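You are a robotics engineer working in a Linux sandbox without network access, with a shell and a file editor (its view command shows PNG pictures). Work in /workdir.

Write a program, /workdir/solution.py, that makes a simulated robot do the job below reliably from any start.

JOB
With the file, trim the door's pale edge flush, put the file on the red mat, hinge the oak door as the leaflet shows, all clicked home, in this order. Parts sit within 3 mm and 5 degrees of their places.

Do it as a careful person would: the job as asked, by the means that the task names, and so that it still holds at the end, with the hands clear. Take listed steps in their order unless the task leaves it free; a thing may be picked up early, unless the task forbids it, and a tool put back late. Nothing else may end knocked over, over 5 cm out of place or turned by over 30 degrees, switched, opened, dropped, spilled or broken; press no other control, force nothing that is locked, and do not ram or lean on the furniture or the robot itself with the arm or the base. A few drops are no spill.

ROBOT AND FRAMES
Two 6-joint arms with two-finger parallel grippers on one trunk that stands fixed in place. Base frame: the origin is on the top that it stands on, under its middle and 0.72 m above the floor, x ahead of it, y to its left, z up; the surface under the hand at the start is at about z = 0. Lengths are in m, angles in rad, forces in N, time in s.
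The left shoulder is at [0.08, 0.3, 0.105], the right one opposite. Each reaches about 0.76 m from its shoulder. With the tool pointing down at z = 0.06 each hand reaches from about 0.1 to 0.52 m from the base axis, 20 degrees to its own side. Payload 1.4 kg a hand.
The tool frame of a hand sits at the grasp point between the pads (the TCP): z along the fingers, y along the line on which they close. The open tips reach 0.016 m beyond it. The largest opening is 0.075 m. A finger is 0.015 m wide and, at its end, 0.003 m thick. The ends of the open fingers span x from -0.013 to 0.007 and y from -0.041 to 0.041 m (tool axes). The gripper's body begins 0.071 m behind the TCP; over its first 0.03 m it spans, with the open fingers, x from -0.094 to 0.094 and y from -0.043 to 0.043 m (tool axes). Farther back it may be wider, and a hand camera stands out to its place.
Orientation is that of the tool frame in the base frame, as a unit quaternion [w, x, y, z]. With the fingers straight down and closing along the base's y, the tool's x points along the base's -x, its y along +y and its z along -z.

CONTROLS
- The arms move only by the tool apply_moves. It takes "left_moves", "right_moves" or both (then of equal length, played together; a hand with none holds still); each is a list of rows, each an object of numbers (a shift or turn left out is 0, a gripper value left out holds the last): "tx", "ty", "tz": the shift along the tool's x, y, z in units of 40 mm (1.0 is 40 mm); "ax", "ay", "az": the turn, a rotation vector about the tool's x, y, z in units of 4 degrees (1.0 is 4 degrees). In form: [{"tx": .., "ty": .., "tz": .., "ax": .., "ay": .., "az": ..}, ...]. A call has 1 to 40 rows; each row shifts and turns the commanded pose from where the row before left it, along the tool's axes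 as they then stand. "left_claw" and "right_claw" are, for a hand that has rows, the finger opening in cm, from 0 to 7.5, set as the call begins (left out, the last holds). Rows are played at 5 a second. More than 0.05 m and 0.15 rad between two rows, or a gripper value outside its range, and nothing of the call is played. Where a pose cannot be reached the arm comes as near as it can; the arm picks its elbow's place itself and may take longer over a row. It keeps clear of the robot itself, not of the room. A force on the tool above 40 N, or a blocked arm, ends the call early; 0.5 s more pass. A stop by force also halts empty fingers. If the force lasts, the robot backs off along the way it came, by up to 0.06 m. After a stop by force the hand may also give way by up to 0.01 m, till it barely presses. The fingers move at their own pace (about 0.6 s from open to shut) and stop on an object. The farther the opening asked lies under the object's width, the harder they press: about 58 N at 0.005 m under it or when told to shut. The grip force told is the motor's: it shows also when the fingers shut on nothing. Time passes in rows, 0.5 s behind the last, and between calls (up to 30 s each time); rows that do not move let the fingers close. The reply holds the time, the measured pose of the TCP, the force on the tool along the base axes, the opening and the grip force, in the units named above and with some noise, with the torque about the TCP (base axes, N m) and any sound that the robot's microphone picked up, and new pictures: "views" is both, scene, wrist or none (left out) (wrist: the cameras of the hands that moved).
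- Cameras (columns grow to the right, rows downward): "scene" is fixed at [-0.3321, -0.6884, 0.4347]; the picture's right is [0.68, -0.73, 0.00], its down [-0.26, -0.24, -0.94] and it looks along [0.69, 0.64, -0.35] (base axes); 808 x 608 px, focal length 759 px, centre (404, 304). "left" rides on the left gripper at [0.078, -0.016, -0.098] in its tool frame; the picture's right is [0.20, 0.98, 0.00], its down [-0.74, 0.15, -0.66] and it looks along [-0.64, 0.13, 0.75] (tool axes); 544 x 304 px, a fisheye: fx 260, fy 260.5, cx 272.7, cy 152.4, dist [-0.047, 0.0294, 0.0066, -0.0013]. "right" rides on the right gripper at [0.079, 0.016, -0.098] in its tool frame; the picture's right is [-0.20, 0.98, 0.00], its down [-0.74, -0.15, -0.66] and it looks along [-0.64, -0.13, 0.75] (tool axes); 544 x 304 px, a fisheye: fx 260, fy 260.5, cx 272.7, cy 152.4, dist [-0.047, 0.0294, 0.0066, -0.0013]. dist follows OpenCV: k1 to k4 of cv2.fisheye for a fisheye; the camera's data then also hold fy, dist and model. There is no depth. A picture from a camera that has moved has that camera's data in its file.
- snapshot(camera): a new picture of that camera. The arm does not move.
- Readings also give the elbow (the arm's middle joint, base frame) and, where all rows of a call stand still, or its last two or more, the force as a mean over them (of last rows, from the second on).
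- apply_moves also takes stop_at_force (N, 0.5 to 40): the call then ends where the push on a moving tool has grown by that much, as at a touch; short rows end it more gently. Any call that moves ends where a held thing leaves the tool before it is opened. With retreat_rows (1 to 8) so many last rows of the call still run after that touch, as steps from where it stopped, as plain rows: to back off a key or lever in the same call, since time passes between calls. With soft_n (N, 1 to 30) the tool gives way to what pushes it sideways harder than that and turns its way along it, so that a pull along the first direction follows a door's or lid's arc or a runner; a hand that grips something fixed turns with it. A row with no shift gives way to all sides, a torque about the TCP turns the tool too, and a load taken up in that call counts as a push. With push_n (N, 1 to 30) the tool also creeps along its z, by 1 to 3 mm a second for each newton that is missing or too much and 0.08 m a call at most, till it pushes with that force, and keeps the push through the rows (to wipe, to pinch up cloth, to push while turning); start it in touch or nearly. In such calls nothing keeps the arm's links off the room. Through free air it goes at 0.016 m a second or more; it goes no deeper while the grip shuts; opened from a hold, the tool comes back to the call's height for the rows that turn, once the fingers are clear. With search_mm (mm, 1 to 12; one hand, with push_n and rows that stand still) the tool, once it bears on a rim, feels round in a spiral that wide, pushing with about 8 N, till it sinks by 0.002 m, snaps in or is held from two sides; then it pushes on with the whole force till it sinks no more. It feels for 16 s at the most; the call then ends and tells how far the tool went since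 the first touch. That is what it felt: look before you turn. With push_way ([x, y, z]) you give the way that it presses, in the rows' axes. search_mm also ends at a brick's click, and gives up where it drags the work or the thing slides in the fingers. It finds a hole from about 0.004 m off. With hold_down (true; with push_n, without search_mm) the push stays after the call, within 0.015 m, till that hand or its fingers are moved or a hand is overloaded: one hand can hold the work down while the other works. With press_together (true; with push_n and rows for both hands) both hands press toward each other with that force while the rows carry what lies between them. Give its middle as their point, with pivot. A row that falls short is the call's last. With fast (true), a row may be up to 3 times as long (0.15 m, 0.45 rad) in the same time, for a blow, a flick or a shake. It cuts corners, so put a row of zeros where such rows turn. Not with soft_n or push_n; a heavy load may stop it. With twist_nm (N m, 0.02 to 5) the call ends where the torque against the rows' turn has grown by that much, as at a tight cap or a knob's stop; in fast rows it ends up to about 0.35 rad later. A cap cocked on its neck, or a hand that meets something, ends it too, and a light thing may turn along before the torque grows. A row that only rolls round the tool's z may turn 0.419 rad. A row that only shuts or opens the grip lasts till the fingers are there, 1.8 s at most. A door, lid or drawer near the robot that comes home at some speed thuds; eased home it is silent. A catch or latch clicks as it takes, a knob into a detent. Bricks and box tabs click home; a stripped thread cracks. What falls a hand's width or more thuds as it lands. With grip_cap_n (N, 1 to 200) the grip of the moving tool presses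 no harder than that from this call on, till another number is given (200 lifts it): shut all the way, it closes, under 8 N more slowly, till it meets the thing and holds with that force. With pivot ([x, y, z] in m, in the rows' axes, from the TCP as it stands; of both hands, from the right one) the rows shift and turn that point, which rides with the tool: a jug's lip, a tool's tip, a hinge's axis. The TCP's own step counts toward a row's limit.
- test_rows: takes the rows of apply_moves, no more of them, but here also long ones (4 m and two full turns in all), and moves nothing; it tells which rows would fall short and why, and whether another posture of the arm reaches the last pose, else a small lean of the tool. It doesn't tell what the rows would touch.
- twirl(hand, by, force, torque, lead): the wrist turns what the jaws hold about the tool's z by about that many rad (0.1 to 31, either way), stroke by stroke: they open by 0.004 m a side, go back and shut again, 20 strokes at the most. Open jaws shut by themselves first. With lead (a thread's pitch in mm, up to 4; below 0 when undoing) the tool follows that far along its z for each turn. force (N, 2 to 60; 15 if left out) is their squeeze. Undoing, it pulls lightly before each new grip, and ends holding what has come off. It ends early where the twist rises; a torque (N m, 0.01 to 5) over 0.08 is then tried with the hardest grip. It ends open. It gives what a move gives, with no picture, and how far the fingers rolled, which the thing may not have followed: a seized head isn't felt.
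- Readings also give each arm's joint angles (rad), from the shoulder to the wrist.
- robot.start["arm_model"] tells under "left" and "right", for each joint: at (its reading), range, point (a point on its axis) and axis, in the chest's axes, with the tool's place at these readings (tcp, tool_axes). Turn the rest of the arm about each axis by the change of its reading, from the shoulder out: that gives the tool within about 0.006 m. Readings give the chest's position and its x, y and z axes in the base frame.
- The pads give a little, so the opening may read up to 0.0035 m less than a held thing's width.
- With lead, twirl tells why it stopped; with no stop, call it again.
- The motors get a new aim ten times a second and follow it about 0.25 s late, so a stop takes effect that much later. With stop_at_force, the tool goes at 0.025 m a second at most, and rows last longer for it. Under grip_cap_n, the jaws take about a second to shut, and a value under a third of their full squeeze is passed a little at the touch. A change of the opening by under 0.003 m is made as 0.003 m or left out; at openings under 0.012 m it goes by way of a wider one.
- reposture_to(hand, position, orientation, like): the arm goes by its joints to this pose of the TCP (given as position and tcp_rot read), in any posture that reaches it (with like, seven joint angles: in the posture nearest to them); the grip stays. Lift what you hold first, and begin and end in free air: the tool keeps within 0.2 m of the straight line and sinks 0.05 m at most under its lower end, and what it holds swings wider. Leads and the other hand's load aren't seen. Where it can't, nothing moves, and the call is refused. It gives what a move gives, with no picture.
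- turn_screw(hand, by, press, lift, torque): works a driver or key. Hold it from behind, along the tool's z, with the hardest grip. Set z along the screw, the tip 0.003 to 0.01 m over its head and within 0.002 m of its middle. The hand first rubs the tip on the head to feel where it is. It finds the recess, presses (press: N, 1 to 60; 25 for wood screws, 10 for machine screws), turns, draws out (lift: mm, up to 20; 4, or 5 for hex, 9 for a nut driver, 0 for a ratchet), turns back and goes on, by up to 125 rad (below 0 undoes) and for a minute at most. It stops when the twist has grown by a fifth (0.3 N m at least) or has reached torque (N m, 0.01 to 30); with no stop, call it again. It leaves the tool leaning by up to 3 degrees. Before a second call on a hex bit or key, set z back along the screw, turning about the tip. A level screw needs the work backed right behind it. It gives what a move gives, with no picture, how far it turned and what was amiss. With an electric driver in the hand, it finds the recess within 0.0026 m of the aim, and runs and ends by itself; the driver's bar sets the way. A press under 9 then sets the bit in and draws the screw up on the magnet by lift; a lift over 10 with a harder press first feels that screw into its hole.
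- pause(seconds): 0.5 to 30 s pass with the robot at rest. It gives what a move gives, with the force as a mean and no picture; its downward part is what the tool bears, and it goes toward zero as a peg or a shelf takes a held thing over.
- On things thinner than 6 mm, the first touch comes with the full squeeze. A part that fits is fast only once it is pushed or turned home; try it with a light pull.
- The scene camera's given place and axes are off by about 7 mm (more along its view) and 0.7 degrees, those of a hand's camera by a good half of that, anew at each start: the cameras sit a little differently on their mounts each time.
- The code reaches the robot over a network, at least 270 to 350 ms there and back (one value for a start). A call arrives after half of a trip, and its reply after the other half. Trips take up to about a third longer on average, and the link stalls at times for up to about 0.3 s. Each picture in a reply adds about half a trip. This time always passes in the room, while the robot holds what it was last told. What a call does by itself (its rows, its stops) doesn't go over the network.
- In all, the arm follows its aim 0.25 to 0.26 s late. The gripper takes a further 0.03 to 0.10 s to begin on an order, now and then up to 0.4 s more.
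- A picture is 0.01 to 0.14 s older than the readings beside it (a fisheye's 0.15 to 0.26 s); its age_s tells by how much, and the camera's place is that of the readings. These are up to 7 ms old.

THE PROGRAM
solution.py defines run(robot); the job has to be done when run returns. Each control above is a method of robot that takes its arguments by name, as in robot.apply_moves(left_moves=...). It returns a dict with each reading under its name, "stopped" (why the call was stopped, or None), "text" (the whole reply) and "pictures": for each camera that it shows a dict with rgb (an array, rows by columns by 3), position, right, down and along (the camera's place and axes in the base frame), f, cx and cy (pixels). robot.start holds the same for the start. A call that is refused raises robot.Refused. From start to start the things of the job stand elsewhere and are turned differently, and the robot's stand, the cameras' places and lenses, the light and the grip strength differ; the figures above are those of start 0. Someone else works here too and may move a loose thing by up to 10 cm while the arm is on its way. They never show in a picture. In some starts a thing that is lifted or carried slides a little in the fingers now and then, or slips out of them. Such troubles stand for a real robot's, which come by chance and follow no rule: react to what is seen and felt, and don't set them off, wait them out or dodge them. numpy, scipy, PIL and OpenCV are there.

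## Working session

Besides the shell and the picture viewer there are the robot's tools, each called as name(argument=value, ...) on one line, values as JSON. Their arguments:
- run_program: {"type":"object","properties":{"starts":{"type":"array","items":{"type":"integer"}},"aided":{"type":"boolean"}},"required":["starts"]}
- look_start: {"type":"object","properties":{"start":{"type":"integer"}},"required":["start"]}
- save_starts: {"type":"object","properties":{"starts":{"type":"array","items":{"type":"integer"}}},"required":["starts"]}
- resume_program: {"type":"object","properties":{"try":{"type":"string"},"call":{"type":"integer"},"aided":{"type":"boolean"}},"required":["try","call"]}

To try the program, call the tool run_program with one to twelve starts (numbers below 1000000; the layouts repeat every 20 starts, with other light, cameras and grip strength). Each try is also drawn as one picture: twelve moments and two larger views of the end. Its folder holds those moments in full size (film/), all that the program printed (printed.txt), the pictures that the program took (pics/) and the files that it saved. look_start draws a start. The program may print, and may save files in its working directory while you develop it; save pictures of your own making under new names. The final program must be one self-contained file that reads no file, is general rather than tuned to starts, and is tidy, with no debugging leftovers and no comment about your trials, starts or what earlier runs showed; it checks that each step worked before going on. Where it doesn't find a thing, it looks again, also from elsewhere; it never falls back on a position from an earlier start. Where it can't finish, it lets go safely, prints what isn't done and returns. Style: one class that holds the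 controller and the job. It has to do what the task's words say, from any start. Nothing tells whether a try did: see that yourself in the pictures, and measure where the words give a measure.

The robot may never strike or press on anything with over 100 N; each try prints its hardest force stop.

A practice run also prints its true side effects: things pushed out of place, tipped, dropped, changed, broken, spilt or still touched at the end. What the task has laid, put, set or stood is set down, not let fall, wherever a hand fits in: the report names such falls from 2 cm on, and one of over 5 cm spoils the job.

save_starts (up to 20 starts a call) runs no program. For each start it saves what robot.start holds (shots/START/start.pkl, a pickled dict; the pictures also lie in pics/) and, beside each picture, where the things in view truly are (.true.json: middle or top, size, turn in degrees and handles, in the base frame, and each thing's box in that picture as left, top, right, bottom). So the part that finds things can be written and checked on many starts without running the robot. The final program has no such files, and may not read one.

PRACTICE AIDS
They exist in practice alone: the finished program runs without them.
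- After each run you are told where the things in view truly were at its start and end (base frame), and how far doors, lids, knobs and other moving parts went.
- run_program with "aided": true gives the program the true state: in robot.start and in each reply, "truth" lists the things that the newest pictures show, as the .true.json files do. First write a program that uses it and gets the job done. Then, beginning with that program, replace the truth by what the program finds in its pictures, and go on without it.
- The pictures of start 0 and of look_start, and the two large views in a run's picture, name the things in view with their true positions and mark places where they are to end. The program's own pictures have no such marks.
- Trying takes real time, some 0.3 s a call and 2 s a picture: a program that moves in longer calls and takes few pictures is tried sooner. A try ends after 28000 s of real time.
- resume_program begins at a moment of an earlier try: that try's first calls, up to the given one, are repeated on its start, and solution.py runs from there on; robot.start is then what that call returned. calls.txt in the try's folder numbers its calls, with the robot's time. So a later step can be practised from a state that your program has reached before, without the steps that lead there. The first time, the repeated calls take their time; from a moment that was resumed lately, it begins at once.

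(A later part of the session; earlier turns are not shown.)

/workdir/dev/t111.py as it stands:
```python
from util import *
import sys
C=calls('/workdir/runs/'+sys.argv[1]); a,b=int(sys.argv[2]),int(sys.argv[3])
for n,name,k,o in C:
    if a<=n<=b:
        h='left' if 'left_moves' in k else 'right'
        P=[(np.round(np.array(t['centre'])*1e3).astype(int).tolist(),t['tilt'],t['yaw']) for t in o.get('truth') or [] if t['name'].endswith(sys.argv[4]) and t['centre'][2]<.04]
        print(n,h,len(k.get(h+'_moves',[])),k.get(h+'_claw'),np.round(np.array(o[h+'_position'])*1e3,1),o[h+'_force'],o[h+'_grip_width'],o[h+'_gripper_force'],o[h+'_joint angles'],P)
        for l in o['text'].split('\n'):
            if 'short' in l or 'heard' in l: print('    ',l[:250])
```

```bash
cd /workdir; cat dev/src/60_parts.py; cat dev/src/80_job.py | head -130
```

```text
    # ------------------------------------------------------------------ finding things

    def table_grid(self, height):
        """Points 2 mm apart, at that height over table, board and door."""
        grid = plane_grid(np.arange(-0.4, 0.22, 0.002), np.arange(-0.6, 0.7, 0.002), 0.0)
        grid[..., 2] = cv2.morphologyEx(height_under(self.floor, grid), cv2.MORPH_CLOSE, np.ones((23, 23))) + height
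        return grid

    def fit_near(self, shape, views, ground, spot, spread, hints=()):
        """The best pose of a part near spot in the views, and the share of its edges that they confirm."""
        windows = [make_window(view, spot, shape.radius + 1.5 * spread + 0.004) for view in views]
        count, fits = int(2000 + spread ** 2 * 1e7), []
        starts = [rest_guesses(shape, rest, spot, spread, count, self.floor, self.random) for rest in shape.rests]
        for frames in starts + [hint[None] for hint in hints]:
            fits.append(fit_shape(shape, windows, frames, lambda tried: rest_cost(shape, tried, self.floor, ground), self.random))
        frame, score = max(fits, key=lambda fit: fit[1])
        at_home = frame[2, 2] > 0.97 and length(HOLDERS[shape.name] - frame[:2, 3]).min() < 0.0025
        return levelled(shape, frame), score / len(windows) / shape.table[..., 6].sum(-1).mean() + 0.04 * at_home

    def fit_again(self, shape, view, frame, freedom, spread):
        """Like fit_near, for one view of a part that can have moved only a little, in the ways that freedom allows."""
        window = make_window(view, apply(frame, shape.middle), shape.radius + 3 * spread)
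        scale, middle = np.repeat([1, 1 / (shape.radius + 0.006)], 3) * spread, frame @ pose(shape.middle)
        whole = max(edge_match(shape, window, frame[None], 2)[1][0], 0.3 * shape.table[..., 6].sum(-1).mean())

        def cost(tried):
            off = length(twist_between(middle, tried @ pose(shape.middle)) / scale)
            return 0.06 * whole * np.sqrt(off ** 2 + 0.03)

        twists = self.random.normal(size=(1500, 6)) * scale * freedom * self.random.random((1500, 1)) * 1.5
        best, _ = fit_shape(shape, [window], nudged(middle, twists) @ pose(-shape.middle), cost, self.random, freedom)
        return best, fit_score(shape, [window], best[None], 2)[0] / whole

    def fit_held(self, part, view):
        """How a hinge has shifted and turned in the fingers since it was taken, and the share that confirms it."""
        shape, spreads = part.shape, np.array([0.002, 0.001, 0.002, 1, 0.17, 1])
        window = make_window(view, apply(view.tool @ part.taken, shape.middle), shape.radius + 0.012)
        window.back, freedom = window.back @ view.tool, IN_FINGERS + 0.5 * np.eye(6)[1]
        pinched, whole = shifted(part.taken, -PINCH), shape.table[..., 6].sum(-1).mean()

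        def cost(tried):
            return 0.006 * whole * length(twist_between(pose(PINCH), tried @ inverse(pinched)) / spreads) ** 2

        twists = self.random.normal(size=(4000, 6)) * spreads * (freedom > 0) * self.random.random((4000, 1)) * 1.7
        best, _ = fit_shape(shape, [window], nudged(pose(PINCH), twists) @ pinched, cost, self.random, freedom)
        return best, fit_score(shape, [window], best[None], 2)[0] / whole

    def fit_file(self, views):
        """The file's pose, by its black handle and grey blade, and how well they show."""
        grid, floor = self.table_grid(0.012), widened(self.floor, 6)
        disc = cv2.getStructuringElement(cv2.MORPH_ELLIPSE, (19, 19))
        dark = np.max([cv2.morphologyEx(colours[..., 0] * seen, cv2.MORPH_BLACKHAT, disc) * seen
                       for colours, seen in (grid_colours(view, grid) for view in views)], 0)
        handles = grid[widened(dark, 5) > min(0.45, 0.9 * dark.max())]
        places = handles[self.random.integers(len(handles), size=24000), :2]
        tried = np.c_[places, self.random.uniform(0, 360, 24000), 0 * places]
        for stage, scatter in enumerate((10, 6, 3, 1.5, 1, 0)):
            spots = tried[:, :3] * (1, 1, 0) + 0.135 * turn_about(EZ, tried[:, 2])[..., 0]
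            frames = laid_file(spots, tried[:, 2], floor) @ pose(np.outer(tried[:, 3], EZ), turn_about(EY, tried[:, 4]))
            shares = file_match(views, frames, 0.002 * (stage > 0), 0.023) - np.abs(tried[:, 3:]) @ (30, 0.05)
            best = np.argsort(-shares - (file_match(views, frames, 0.006, 0.017) if stage > 1 else 0))[:40]
            leans = (self.random.random((3200, 1)) < 0.4 * (stage > 0)) * (0, 0, 0, 0.0005, 0.3) + (0.001, 0.001, 0.4, 0, 0)
            tried = np.repeat(tried[best], 80, 0) + self.random.normal(size=(3200, 5)) * scatter * leans
        return frames[best[0]] @ pose(handle_shift(views, frames[best[0]]) * EX), shares[best[0]]

    def known(self, name):
        return [part for part in self.parts if part.shape.name == name]

    def missing(self, name):
        return len(self.known(name)) < (1 if name == "file" else len(HOLDERS[name]))

    def forget(self, part):
        self.parts = [other for other in self.parts if other is not part]

    def is_free(self, spot, margin, without=None):
        """Whether spot lies clear of the known things, the robot's own feet, the door's corner blocks and the leaflets."""
        solids = [(apply(inverse(part.pose), spot), solid.corners) for part in self.parts if part is not without
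                  for solid in part.shape.solids]
        taken = any(length(point - np.clip(point, corners.min(0), corners.max(0))) < margin for point, corners in solids)
        on_plate = any((np.abs(spot - self.foot(hand))[:2] < (0.045, 0.108)).all() for hand in HANDS)
        on_block = length(np.abs(spot - (DOOR_X, 0, DOOR_TOP)) - (*DOOR_HALF, 0)) < 0.022
        from_pole = apply(self.board, spot)[:2]
        return not (taken or on_plate or on_block or spot[0] > 0.17 or from_pole[0] < 0 or length(from_pole) < 0.06)

    def candidates(self, shape, views, lost_at):
        """Poses in which the views may show such a thing, the likeliest first."""
        if shape.name == "file":
            frame, share = self.fit_file(views)
            return [frame] if share > 0.18 else []
        grid, spread = self.table_grid(0.012), 0.028 if shape.name == "hinge" else 0.011
        patches = [patch for view in views for patch in blobs(view, grid, 1 if shape.name == "pin" else -1)]
        homes = [pose((*middle, BOARD_TOP)) for middle in HOLDERS[shape.name]]
        spots = [(apply(frame, shape.middle), 0.002, [frame]) for frame in homes]
        for spot in lost_at + [spot for _, spot in sorted(patches, key=lambda patch: -patch[0])]:
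            if all(length(spot - other) > spread for other, _, hints in spots if not hints) and self.is_free(spot, 0.007):
                spots.append((spot, spread, []))
        fits, ground = [], widened(self.ground(), 2)
        for spot, reach, hints in spots[:18]:
            shown = [in_sight(view, ring(spot + 0.006 * EZ, 0.014, 8)[0]).mean() for view in views]
            near = sorted((length(view.frame[:3, 3] - spot) / shown[i], i) for i, view in enumerate(views) if shown[i] > 0.3)
            near = [views[i] for distance, i in near[:3] if distance < 1.35 * near[0][0]]
            if near and not any(length(apply(frame, shape.middle) - spot) < shape.radius for share, frame in fits if share > 0.2):
                frame, share = self.fit_near(shape, near, ground, spot, reach, hints)
                if share > -0.02 and not hints:
                    frame, share = self.fit_near(shape, near, ground, apply(frame, shape.middle), 0.008, [frame])
                fits.append((share + 0.02 * (len(near) - 1), frame))
        frames = np.array([frame for share, frame in sorted(fits, key=lambda fit: -fit[0]) if share > 0.08]).reshape(-1, 4, 4)
        middles = apply(frames, shape.middle)
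        repeats = np.tril(length(middles[:, None] - middles) < 0.008, -1).any(1)
        return [frame for frame, spot in zip(frames[~repeats], middles[~repeats]) if self.is_free(spot, 0.006)][:6]

    def examine(self, part):
        """Settles a loose thing's pose by close views from two sides; tells whether it is there."""
        shape, spot = part.shape, apply(part.pose, part.shape.middle)
        if shape.name == "file":
            views = self.views_of(apply(part.pose, -0.09 * EX), (-25, 25), 0.27)
            frame, share = self.fit_file(views) if views else (None, 0)
        else:
            views, ground = self.views_of(spot, (-45, 45), 0.18), widened(self.ground(part), 2)
            frame, share = self.fit_near(shape, views, ground, spot, 0.008, [part.pose]) if views else (None, 0)
        self.note("examine", part, frame, share)
        if share < SURE[shape.name]:
            return part.in_hole
        moved = apply(frame, shape.middle) - spot
        part.in_hole &= length(moved[:2]) < 0.004 and frame[2, 2] > 0.985
        part.trusted &= length(moved) < 0.004
        part.pose, part.sharp = frame, shape.name == "file" or part.in_hole or self.is_free(spot + moved, 0.005, part)
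        return part.sharp

    def search(self, names, spots, swerves, tried):
        """Looks at spots, and adds those of the missing things that show there; no place is tried more than twice."""
        if not any(map(self.missing, names)):
            return
        spots = [np.r_[spot[:2], height_under(self.floor, np.array(spot)) + 0.01] for spot in spots]
        views = [view for spot in spots for view in self.views_of(spot, swerves, 0.25)]
        for name in filter(self.missing, names if views else ()):
            shape, before = self.shapes[name], len(tried)
            for frame in self.candidates(shape, views, spots if len(swerves) > 1 else []):
                spot = apply(frame, shape.middle)
                times = sum(1 + (i >= before) for i, other in enumerate(tried) if length(spot - other) < 0.008)
                if self.missing(name) and self.is_free(spot, 0.006) and times < 2:
                    part = Record(shape=shape, pose=frame, sharp=False, trusted=False, in_hole=False, seated=False,
                                  in_hand=None, misses=0, pushes=0)
                    self.parts.append(part)
                    tried.append(spot)
                    if not self.examine(part):
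                        self.forget(part)

    def find(self, names, spot=None, left_out=()):
        """Looks for what is missing: round spot, where such things are kept, and then all over."""
        tried = 2 * list(left_out)
        if spot is not None:
            self.search(names, [spot], (-50, 0, 50), tried)
        self.search(names, [(-0.05, MAT_Y)] if names == ["file"] else NEAR_SPOTS, (0,), tried)
        for swerve in (35, -35):
            self.search(names, self.foot("left")[:2] + FOOT_SPOTS, (swerve,), tried)
            self.search(names, FAR_SPOTS, (-swerve / 2,), tried)
            self.search(names, NEAR_SPOTS[::-1], (swerve,), tried)

    def find_again(self, part, spot):
        self.forget(part)
        self.find([part.shape.name], spot)

    def note(self, *a):
        pass

    # ------------------------------------------------------------------ the job

    def put_aside(self, hand):
        """Leaves what the hand holds on the nearest free place; looks for it if it has slipped out."""
        part, spot = self.arms[hand].held, self.tool(hand)[:3, 3]
        if part is None:
            return
        frames = np.array([part.pose] + self.resting_poses(part)[0])
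        costs = self.pose_costs(hand, frames @ inverse(part.in_hand), part.width + FINGER_ROOM[part.shape.name], self.room())
        costs += 10 * length(frames[:, :3, 3] - spot) + 2 * length(twist_between(self.held_pose(hand), frames)[:, 3:])
        for frame in frames[np.argsort(costs)[:3]]:
            if self.holds(hand) and self.leave(hand, frame):
                return
        if self.holds(hand):
            gap = gap_under(self.ground(), apply(self.held_pose(hand), part.shape.outline))
            self.move(hand, shifted(self.tool(hand), -max(gap, 0) * EZ), step=0.008)
        spot = self.tool(hand)[:3, 3]
        self.let_go(hand)
        self.find_again(part, spot)

    def leave(self, hand, frame):
        in_cup = self.arms[hand].held.shape.name == "hinge" and frame[2, 3] > DOOR_TOP - 0.003
        return self.insert(hand, frame) if in_cup else self.put_down(hand, frame)

    def reach_for(self, part, seat):
        """Plans a thing's way to seat and brings the hand over it; returns the plan, or None if no grip can be reached."""
        height = np.clip(part.pose[2, 3] - seat[2, 3], 0.003, 0.008)
        for _ in range(5):
            if part.in_hole:
                part.pose = seat
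                plan = self.plan(part, seat, False)
                part.pose = shifted(plan.target, height * EZ)
            else:
                plan = self.best_plan(part, seat)
                part.pose = part.pose @ plan.twin
            self.note("plan", part, plan)
            if not np.isfinite(plan.cost) or self.reach(plan.hand, part, plan.grip):
                return plan if np.isfinite(plan.cost) else None
        return None

    def advance(self, part, seat):
        """Takes a loose thing one stage on its way to seat, and leaves the hand empty; tells whether it is there."""
        if part.misses > 5:
            self.forget(part)
            self.find([part.shape.name], left_out=[apply(part.pose, part.shape.middle)])
            return False
        if not part.sharp and not self.examine(part):
            self.find_again(part, part.pose[:3, 3])
            return False
        offset = part.pose[:3, 3] - seat[:3, 3]
        part.in_hole |= part.shape.name in PUSHES and length(offset[:2]) < 0.003 and offset[2] < 0.009 and part.pose[2, 2] > 0.985
        if part.in_hole and (self.clicked or part.pushes >= 4 and offset[2] < 0.002):
            if not self.clicked:
                print(f"A {part.shape.name} sits flush and goes no deeper, but it was not heard to click.")
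            part.pose, part.seated = seat, True
            return True
        plan = None if part.misses == 3 and not part.in_hole else self.reach_for(part, seat)
        if plan is None:
            if part.shape.name != "file" and not part.in_hole:
                self.sweep(part)
            part.sharp, part.misses = False, part.misses + 1
            return False
        done = self.pick(plan.hand, part, plan.grip)
        part.misses = 0 if done else part.misses + 1
        if done and plan.final and part.shape.name != "file":
            part.seated = done = self.insert(plan.hand, plan.target)
        elif done:
            done = self.leave(plan.hand, plan.target)
        self.put_aside(plan.hand)
        return done and plan.final

    def hinge_door(self):
        """Fits hinges, pins and covers in the leaflet's order; returns what is not done."""
        seats = [Record(name=name, pose=pose(np.add((CUP_X, y, DOOR_TOP), offset)), part=None, tries=0)
                 for name, offsets in SEATS.items() for y in (-CUP_Y, CUP_Y) for offset in offsets]
        last = None
        while True:
            empty = [seat for seat in seats if not any(
                part.seated and length(part.pose[:3, 3] - seat.pose[:3, 3]) < 0.005 for part in self.known(seat.name))]
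            if not empty:
                return None
            seat = min((seat for seat in empty if seat.name == empty[0].name), key=lambda seat: seat.tries // 8)
            if all(part.seated for part in self.known(seat.name)):
                self.find([seat.name])
            loose = [part for part in self.known(seat.name) if not part.seated]
            if not loose or seat.tries >= 16:
                return f"not every {seat.name} is fitted, and the steps after that are left"
            if not any(part is seat.part for part in loose):
                seat.part = min(loose, key=lambda part: self.plan(part, seat.pose, False).cost)
            self.clicked, last, seat.tries = self.clicked and seat is last, seat, seat.tries + 1
            self.advance(seat.part, seat.pose)

    def proud_places(self):
        """Where along the door's edge the pale band still stands over the top, or could not be seen."""
        ys = np.arange(-0.144, 0.145, 0.002)
        ridges, distances = np.ones(len(ys)), np.full(len(ys), 0.26)
        for y, swerve in ((-0.1, 10), (0, 20), (0.1, 25), (-0.12, -10), (0.12, -10), (-0.05, 30), (0.05, -20)):
            if (distances[np.abs(ys - y) < 0.05] >= 0.26).any():
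                for view in self.views_of(np.array([EDGE_X, y, DOOR_TOP]), (swerve,), 0.18, True):
                    ridge, seen = ridge_heights(view, ys)
                    distance = length(np.stack(np.broadcast_arrays(EDGE_X, ys, DOOR_TOP), 1) - view.frame[:3, 3])
                    nearer = seen & (distance < distances)
                    ridges[nearer], distances[nearer] = ridge[nearer], distance[nearer]
        self.note("ridges", ridges)
        return ys[np.convolve(ridges > 0.13, np.ones(9), "same") >= 7]

    def stroke_costs(self, in_hand, ends, room):
        """For strokes between the ends at each of several yaws: their cost, and the file's poses at the ends."""
        yaws, short, ys = combinations(np.arange(-27.5, 76, 5), (0, 0.01, 0.02, 0.03), ends)
        frames = shifted(filing_pose(ys, yaws), -np.outer(short, EY))
        costs = self.pose_costs("right", frames @ inverse(in_hand), 0.025, room) + 300 * short
        costs += np.abs(yaws - 45) / 80 + (np.clip(yaws - 52, 0, None) / 15) ** 2
        handle = self.shapes["file"].outline[self.shapes["file"].outline[:, 0] < FILE_GRIP - 0.02]
        costs[gap_under(room[2], apply(frames, handle)) < 0.002] = np.inf
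        return costs.reshape(-1, len(ends)).sum(1), frames.reshape(-1, len(ends), 4, 4)

    def filing_grip(self, file, stretches):
        """The grip, from the handle's side, that suits both the file as it lies and the strokes; None if none does."""
        grips, room = file.shape.grips, self.room(file)
        costs = self.grip_costs("right", file.shape, file.pose[None], room, 0)[0][0]
        usable = np.flatnonzero(np.isfinite(costs) & (grips.frames[:, 0, 0] < 0) & (abs(grips.frames[:, 0, 2] - 0.4) < 0.15))
        totals = [costs[grip] + sum(min(self.stroke_costs(inverse(grips.frames[grip]), ends, room)[0].min(), 50)
                                    for ends in stretches) + 30 * abs(grips.frames[grip, 0, 2] - 0.42) for grip in usable]
        return usable[np.argmin(totals)] if totals else None

    def file_stretch(self, ends):
        """Draws the held file to and fro over a stretch of the edge; tells whether the grip was still fit for it."""
        file = self.arms["right"].held
        costs, frames = self.stroke_costs(file.in_hand, ends, self.room())
        first, last = frames[costs.argmin()]
```

```bash
cd /workdir; python dev/t111.py 045_start346 131 150 hinge 2>&1 | cut -c1-220 | head -60; cat runs/045_start346/printed.txt | tail; ls runs/045_start346
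```

```text
131 left 1 None [264.9 263.9  44.4] [-1.1, 0.1, -0.8] 0.0242 0.2 [0.175, -0.386, 0.0, 2.457, 0.712, 1.616, 0.176] [([275, 265, 23], 0, -90.0), ([275, 365, 23], 0, -90.0)]
132 left 5 0.0 [264.9 264.1  44.4] [-1.6, -0.1, 0.4] 0.0155 51.3 [0.175, -0.386, 0.0, 2.457, 0.712, 1.618, 0.176] [([275, 265, 24], 0, -90.0), ([275, 365, 23], 0, -90.0)]
133 left 5 None [265.  264.3  66.9] [-0.9, -0.2, -1.6] 0.0155 50.9 [0.173, -0.41, 0.0, 2.381, 0.81, 1.618, 0.176] [([275, 365, 23], 0, -90.0)]
134 left 29 None [369.1 159.1 129.7] [-0.8, 1.1, -1.2] 0.0 37.3 [0.438, 0.096, 0.0, 1.705, 1.004, 1.7, 0.429] [([395, 246, 36], 163, 73.0), ([275, 365, 23], 0, -90.0)]
135 left 3 None [369.2 159.3 129.8] [0.2, 0.1, 0.6] 0.0 37.7 [0.436, 0.096, 0.0, 1.705, 1.004, 1.698, 0.428] [([393, 240, 35], 180, 76.0), ([275, 365, 23], 0, -90.0)]
136 left 5 2.4 [369.2 159.4 129.8] [0.4, 0.4, 0.8] 0.024 0.1 [0.436, 0.096, 0.0, 1.705, 1.004, 1.698, 0.428] [([393, 240, 35], 180, 76.0), ([275, 365, 23], 0, -90.0)]
137 left 5 None [369.9 159.9 159.2] [-0.6, 0.1, 0.2] 0.024 0.0 [0.433, 0.103, 0.0, 1.58, 1.119, 1.698, 0.426] [([393, 240, 35], 180, 76.0), ([275, 365, 23], 0, -90.0)]
138 left 23 7.5 [354.5 173.2 158. ] [-0.8, 0.1, -0.2] 0.075 0.0 [0.377, 0.117, 0.0, 1.553, 1.274, 1.316, -0.874] [([393, 240, 35], 180, 76.0), ([275, 365, 23], 0, -90.0)]
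139 left 18 7.5 [306.8 172.7 166.9] [1.0, 0.0, 0.1] 0.075 0.0 [0.461, -0.028, 0.0, 1.672, 1.25, 1.56, 0.056] [([393, 240, 35], 180, 76.0), ([275, 365, 23], 0, -90.0)]
140 left 17 7.5 [358.8 143.6 158.7] [-0.6, 0.7, -0.7] 0.075 0.2 [0.489, 0.176, 0.0, 1.484, 1.288, 1.794, 0.935] [([393, 240, 35], 180, 76.0), ([275, 365, 23], 0, -90.0)]
141 left 18 7.5 [136.8  27.4 126.9] [0.1, -1.3, 0.0] 0.075 0.1 [1.276, 0.106, 0.0, 1.693, 1.23, 1.546, 0.045] [([393, 240, 35], 180, 76.0), ([275, 365, 23], 0, -90.0)]
142 left 10 7.5 [166.1 161.5 110.3] [-0.8, -0.3, 0.7] 0.075 0.0 [0.876, -0.237, 0.0, 2.086, 1.258, 1.543, 0.054] [([393, 240, 35], 180, 76.0), ([275, 365, 23], 0, -90.0)]
143 left 24 7.5 [200.1 376.1  68.3] [0.8, 0.1, -0.2] 0.075 0.0 [-0.511, -0.12, 0.0, 2.196, 1.187, 1.573, 0.054] [([393, 240, 35], 180, 76.0), ([275, 365, 23], 0, -90.0)]
144 left 9 7.5 [227.2 453.6 124. ] [-0.2, -0.4, -0.8] 0.075 0.1 [-0.756, -0.098, 0.0, 1.909, 1.23, 1.576, 0.079] [([393, 240, 35], 180, 76.0), ([275, 365, 23], 0, -90.0)]
145 left 13 7.5 [377.7 458.3 125.9] [0.3, -0.1, -0.3] 0.075 0.1 [-0.471, 0.394, 0.0, 1.333, 1.306, 1.567, 0.054] [([393, 240, 35], 180, 76.0), ([275, 365, 23], 0, -90.0)]
146 left 12 7.5 [285.8 294.4 141.9] [0.9, 0.6, -0.4] 0.075 0.0 [0.002, -0.103, 0.0, 1.843, 1.297, 1.559, 0.07] [([393, 240, 35], 180, 76.0), ([275, 365, 23], 0, -90.0)]
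147 left 20 7.5 [180.7  94.3 121.7] [0.3, -1.2, 0.8] 0.075 0.0 [1.101, -0.082, 0.0, 1.902, 1.234, 1.489, -0.698] [([393, 240, 35], 180, 76.0), ([275, 365, 23], 0, -90.0)]
148 left 26 7.5 [162.8  82.6 141.3] [0.0, 0.2, 0.2] 0.075 0.2 [1.023, -0.084, 0.0, 1.831, 1.309, 1.604, 0.784] [([393, 240, 35], 180, 76.0), ([275, 365, 23], 0, -90.0)]
149 left 11 7.5 [ 46.3 158.6 128.1] [1.2, -0.5, 0.6] 0.075 0.1 [1.492, -0.475, 0.0, 2.161, 1.361, 1.599, 0.733] [([393, 240, 35], 180, 76.0), ([275, 365, 23], 0, -90.0)]
150 left 30 7.5 [178.7 313.3  59.3] [-0.2, 0.6, 0.2] 0.075 0.1 [-0.265, 0.01, 0.0, 2.236, 1.297, 1.506, 0.178] [([393, 240, 35], 180, 76.0), ([275, 365, 23], 0, -90.0)]
Not done: not every hinge is fitted, and the steps after that are left.
RESULT None
 end call 263 real 1894 wait 1399 cpu 290

calls.txt
ck_hinge.pkl
ck_p126.pkl
ck_p194.pkl
ck_trim.pkl
film
film.png
log.pkl
pics
printed.txt
prof
solution.py
trace.txt
v001.pkl
v002.pkl
v003.pkl
v004.pkl
v005.pkl
v006.pkl
v007.pkl
v008.pkl
v009.pkl
v010.pkl
v011.pkl
v012.pkl
v013.pkl
v014.pkl
v015.pkl
v016.pkl
v017.pkl
v018.pkl
v019.pkl
v020.pkl
v021.pkl
v022.pkl
v023.pkl
v024.pkl
v025.pkl
v026.pkl
v027.pkl
v028.pkl
v029.pkl
v030.pkl
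v031.pkl
v032.pkl
v033.pkl
v034.pkl
v035.pkl
v036.pkl
v037.pkl
v038.pkl
v039.pkl
v040.pkl
v041.pkl
v042.pkl
v043.pkl
v044.pkl
v045.pkl
v046.pkl
v047.pkl
v048.pkl
v049.pkl
v050.pkl
v051.pkl
v052.pkl
v053.pkl
v054.pkl
v055.pkl
v056.pkl
v057.pkl
v058.pkl
v059.pkl
v060.pkl
v061.pkl
v062.pkl
v063.pkl
v064.pkl
v065.pkl
v066.pkl
v067.pkl
v068.pkl
v069.pkl
v070.pkl
v071.pkl
v072.pkl
v073.pkl
v074.pkl
v075.pkl
v076.pkl
v077.pkl
v078.pkl
v079.pkl
v080.pkl
v081.pkl
v082.pkl
v083.pkl
v084.pkl
v085.pkl
v086.pkl
v087.pkl
v088.pkl
v089.pkl
v090.pkl
v091.pkl
v092.pkl
v093.pkl
v094.pkl
v095.pkl
v096.pkl
v097.pkl
v098.pkl
v099.pkl
v100.pkl
v101.pkl
v102.pkl
v103.pkl
v104.pkl
v105.pkl
v106.pkl
v107.pkl
v108.pkl
v109.pkl
v110.pkl
v111.pkl
v112.pkl
v113.pkl
v114.pkl
v115.pkl
v116.pkl
v117.pkl
v118.pkl
v119.pkl
v120.pkl
v121.pkl
v122.pkl
v123.pkl
v124.pkl
v125.pkl
v126.pkl
v127.pkl
v128.pkl
v129.pkl
v130.pkl
v131.pkl
v132.pkl
v133.pkl
v134.pkl
v135.pkl
v136.pkl
v137.pkl
v138.pkl
v139.pkl
v140.pkl
v141.pkl
v142.pkl
v143.pkl
v144.pkl
v145.pkl
v146.pkl
v147.pkl
v148.pkl
v149.pkl
v150.pkl
v151.pkl
v152.pkl
v153.pkl
v154.pkl
v155.pkl
v156.pkl
v157.pkl
v158.pkl
v159.pkl
```

View /workdir/runs/045_start346/film.png

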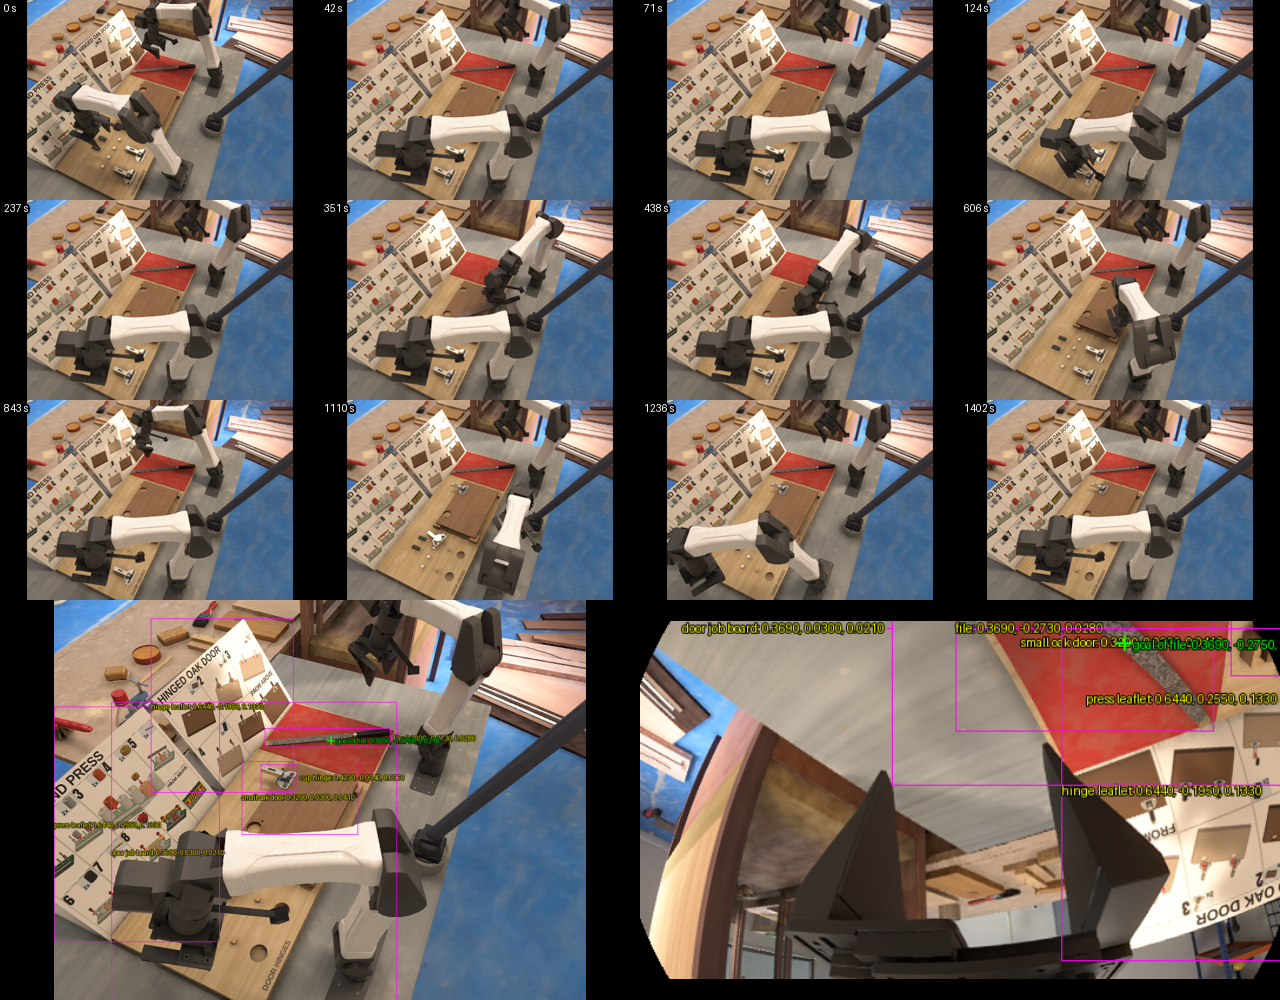

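```bash
cd /workdir; cat dev/src/00_head.py; cat dev/t117.py; cat dev/sv.py; cat dev/util.py
```

```text
"""Files the oak door's edge band flush, puts the file back and fits hinges, pins and covers.

All places are in the board's frame: its origin lies on the table under the board's middle,
x points away from the robot and y to its left. Lengths are in m.
"""
import re
from types import SimpleNamespace as Record

import cv2
import numpy as np
from scipy.spatial.transform import Rotation

HANDS = ("left", "right")
EX, EY, EZ = np.eye(3)
ROW_UNITS = np.repeat([0.04, np.radians(4)], 3)

# The job board, what is fixed on it, and the wall at the table's left end.
BOARD_HALF, BOARD_TOP = (0.175, 0.43), 0.018
MAT_Y, MAT_HALF, MAT_TOP = -0.305, (0.17, 0.118), 0.0205
DOOR_X, DOOR_HALF, DOOR_TOP = -0.05, (0.1, 0.15), 0.05
CUP_X, CUP_Y, CUP_RADIUS = 0.0275, 0.085, 0.0176
HOLE_X, HOLE_Y, HOLE_RADIUS = 0.018, 0.024, 0.00255
HOLDERS = {"hinge": ((-0.12, 0.235), (-0.12, 0.335)),
           "pin": ((0, 0.21), (0, 0.255), (0, 0.3), (0, 0.345)),
           "cover": ((0.075, 0.235), (0.075, 0.285))}
BOARD_BOX = ((-0.175, -0.43, 0), (0.175, 0.43, BOARD_TOP))
DOOR_BOX = ((-0.15, -0.15, 0.032), (0.05, 0.15, DOOR_TOP))
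EDGE_X, WALL_Y = DOOR_X - DOOR_HALF[0], 0.67

# Poses (x, y, z, yaw, pitch) from which the left hand first looks at the board; the right one mirrors them.
FIRST_LOOKS = ((-0.05, 0.13, 0.2, -15, 15), (-0.1, 0.13, 0.13, -70, 10), (-0.03, 0.12, 0.12, 20, 20),
               (-0.08, 0.25, 0.13, 0, 0), (-0.05, 0.05, 0.17, -30, 10), (-0.02, 0.2, 0.17, -45, 10))

# Where the hands look for loose things: first, and then if something is still missing.
NEAR_SPOTS = ((-0.2, -0.04), (-0.2, 0.15), (-0.2, 0.33), (-0.12, 0.46), (0.04, 0.46), (-0.04, 0.28))
FAR_SPOTS = ((0.08, 0.3), (0.06, 0.58), (-0.12, 0.58), (-0.07, 0.08), (0.075, 0.12), (0.075, -0.06), (-0.07, -0.12),
             (-0.22, -0.2), (-0.05, -0.32), (-0.2, -0.45))

# More such places, from the left arm's foot.
FOOT_SPOTS = ((0.03, -0.16), (0.07, 0), (0.03, 0.17))

# Level places where a part can be set down to take it anew.
RESTING_SPOTS = ((-0.09, 0.09), (-0.09, 0), (-0.09, -0.09), (-0.04, 0.04), (-0.055, 0.2), (-0.05, 0.29), (-0.045, 0.385),
                 (0.05, 0.385), (-0.125, 0.285))

# Maps of heights cover this part of the table, a cell for each millimetre.
MAP_CORNER, MAP_SIZE = np.array([-0.55, -0.75]), (1000, 1600)

# On a hinge, from its cup's middle at the flange's underside: the flange's top and the cover's slot.
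FLANGE_TOP, SLOT_X, ARM_TOP = 0.003, 0.0392, 0.022

# The leaflet's parts in their order, and where they sit, from the middle of a cup in the door's top.
SEATS = {"hinge": [(0, 0, 0)], "pin": [(HOLE_X - CUP_X, y, FLANGE_TOP) for y in (-HOLE_Y, HOLE_Y)],
         "cover": [(SLOT_X, 0, ARM_TOP)]}

# On the file, from its middle towards its tip: where it is held, and where its weight acts.
FILE_GRIP, FILE_BALANCE = -0.045, -0.035

# For each kind of thing: its weight (N), how deep it must have sunk to count as in its hole, and the
# pushes that bring it home (N). A cover sits beyond the door's edge, where a harder push would tip the door.
WEIGHTS = {"file": 2.2, "hinge": 0.5, "pin": 0.0, "cover": 0.0}
SUNK = {"hinge": 0.005, "pin": 0.0022, "cover": 0.003}
PUSHES = {"pin": (18, 22, 26), "cover": (15, 18, 20.5)}

# The share of a thing's outline that close views must confirm before it counts as found.
SURE = {"file": 0.32, "hinge": 0.09, "pin": 0.13, "cover": 0.19}

# The part that is held is pushed home only if the upward part of the tool's axis is below this.
UPRIGHT = -0.85

# Grips that cost this much or more serve only to carry a part to a better place.
ROUGH = 2

# The gripper in the tool frame: sections (z, x from, x to, thickness) of a finger, the corner of
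# the fingertips that the hand's camera sees, and the point about which a held thing turns.
FINGER = ((0.016, -0.003, 0.006, 0.003), (-0.005, -0.02, 0.006, 0.008), (-0.043, -0.054, 0.006, 0.027),
          (-0.072, -0.085, 0.006, 0.016))
TIP, PINCH = np.array([0.006, 0.0, 0.016]), np.array([0.0, 0.0, 0.011])

# Balls (x, y, z, radius) which the robot keeps apart: on its left half in the base frame, and on the left
# hand and on one of its shut fingers in the tool frame.
BODY_BALLS = np.array([(62, 300, 101, 62), (68, 374, 41, 33), (67, 224, 42, 35), (54, 301, 48, 49), (12, 7, 34, 38),
                       (10, 8, 89, 19), (-48, -19, 161, 50), (-32, 81, 268, 2)]) / 1000
HAND_BALLS = np.array([(93, -24, -66, 0), (89, -18, -111, 15), (-44, 0, -145, 34), (-49, 0, -183, 36), (-61, 32, -235, 35),
                       (-32, 1, -79, 45), (-1, 43, -76, 5), (-1, -39, -79, 3), (-70, 13, -80, 30), (-75, -25, -77, 23)]) / 1000
FINGER_BALLS = np.array([(-2, -1, 8, 13), (1, 8, -29, 12), (-39, -6, -55, 36), (-84, 17, -61, 14), (0, 19, -58, 12)]) / 1000

# How much wider than a thing the fingers open, how wide they open to push one along, and the ways in
# which a held thing can shift and turn.
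FINGER_ROOM = {"file": 0.02, "hinge": 0.009, "pin": 0.009, "cover": 0.009}
FORK, IN_FINGERS = 0.007, np.array([1, 0, 1, 0, 1, 0])

# The joints: the masses that they carry (kg), their motors' stiffness (N m / rad), the sag of the middle
# four that readings miss, under the arm's weight and under a push (rad / N m), how far friction lets them
# trail their aim, and half the first one's play.
LINK_MASSES = np.array([1.47, 0.98, 0.47, 0.4, 0.6])
STIFFNESS = np.array([80.0, 80.0, 80.0, 10.0, 10.0, 10.0])
SAG = np.array([0.001, 0.0027, 0.014, 0.03])
GIVE = np.array([0.0007, 0.0002, 0.006, 0.0135])
TRAIL = np.radians([0.17, 0.47, 0.42, 0.22, 0.25, 0.25])
PLAY = np.radians(0.12)

from util import *
import glob,json,sys
d='/workdir/runs/'+sys.argv[1]; P=np.array([float(x) for x in sys.argv[2].split(',')]); out=[]
for f in sorted(glob.glob(d+'/pics/*.png')):
    if 'scene' in f: continue
    p=json.load(open(f[:-4]+'.json')); p['rgb']=None; v=make_view(p); u=project(v,P); dist=length(P-v.frame[:3,3])
    if 40<u[0]<504 and 10<u[1]<200 and dist<float(sys.argv[3]): out.append((f,u,dist))
print([f.split('/')[-1][:5] for f,_,_ in out])
sel=[out[i] for i in np.unique(np.linspace(0,len(out)-1,12).astype(int))] if len(sys.argv)<5 else [o for o in out if o[0].split('/')[-1][:3] in sys.argv[4].split(',')]
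ims=[]
for f,u,dist in sel:
    im=cv2.imread(f)[::-1,::-1,::-1].copy(); cv2.circle(im,(543-int(u[0]),303-int(u[1])),18,(0,255,0)); cv2.putText(im,f.split('/')[-1],(4,14),0,.5,(0,255,0)); ims.append(im)
save('a.png',grid(ims,3))
"""sv.py out cols scale run:n,n,n ..."""
import sys,glob; from util import *
out,cols,scale=sys.argv[1],int(sys.argv[2]),float(sys.argv[3]); ims=[]
for a in sys.argv[4:]:
    r,ns=a.split(':'); d=glob.glob(f'/workdir/runs/{r}*')[0]
    for n in ns.split(','):
        im=big(load(f'{d}/v{int(n):03d}.pkl'),scale,.8)[::-1,::-1].copy(); cv2.putText(im,f'{r}:{n}',(4,14),0,.45,(0,255,0)); ims.append(im)
save(out,grid(ims,cols))
import pickle, cv2, numpy as np
from job import *
np.set_printoptions(linewidth=200,suppress=True,precision=2)
def save(f,im): cv2.imwrite('/workdir/pics/'+f,np.ascontiguousarray(im[...,::-1] if im.ndim==3 else im))
def grid(ims,cols):
    h=max(i.shape[0] for i in ims); w=max(i.shape[1] for i in ims); r=(len(ims)+cols-1)//cols
    M=np.zeros((h*r,w*cols,3),np.uint8)
    for k,i in enumerate(ims): M[k//cols*h:k//cols*h+i.shape[0],k%cols*w:k%cols*w+i.shape[1]]=i if i.ndim==3 else i[...,None]
    return M
def load(f): return pickle.load(open(f,'rb'))
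def start(s): return load(f'/workdir/shots/{s}/start.pkl')
def true_board(s):
    import json
    return np.array([t for t in json.load(open(f'/workdir/shots/{s%20}/pics/000_scene.true.json'))['things'] if 'board' in t['name']][0]['centre'][:2]+[0])
def big(view,scale=1,gamma=1):
    return cv2.resize((255*(view.rgb/255.)**gamma).astype(np.uint8),None,fx=scale,fy=scale,interpolation=cv2.INTER_CUBIC)
def dots(im,view,P,scale=1,col=(0,255,0),r=1):
    for u in (project(view,P)+.5)*scale-.5:
        if abs(u).max()<1e4: cv2.circle(im,tuple(np.round(u*8).astype(int).tolist()),int(r*8),col,-1,cv2.LINE_AA,3)
    return im
def lines(im,view,Ls,scale=1,col=(0,255,0)):
    for L in Ls:
        uv=(project(view,L)+0.5)*scale-0.5
        cv2.polylines(im,[np.round(np.clip(uv,-5000,5000)*8).astype(np.int32)],False,col,1,cv2.LINE_AA,3)
    return im
def outline(im,mask,scale=1,col=(0,255,255)):
    m=cv2.resize(mask.astype(np.uint8),None,fx=scale,fy=scale,interpolation=cv2.INTER_NEAREST)
    cv2.drawContours(im,cv2.findContours(m,cv2.RETR_LIST,cv2.CHAIN_APPROX_NONE)[0],-1,col,1); return im
def offline(s):
    j=DoorJob(Record(start=start(s))); j.board=pose(true_board(s)); return j
def calls(d):
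    out=[]
    with open(d+'/log.pkl','rb') as F:
        while True:
            try: out.append(pickle.load(F))
            except EOFError: return out
def lv(run,n,j):
    v=load(f'/workdir/runs/{run}/v{n:03d}.pkl'); v.smooth=cv2.GaussianBlur(v.rgb.astype(np.float32),(0,0),.7)
    v.gripper=j.gripper_mask(v,v.tool,v.opening); v.blocked=v.gripper; return v
```

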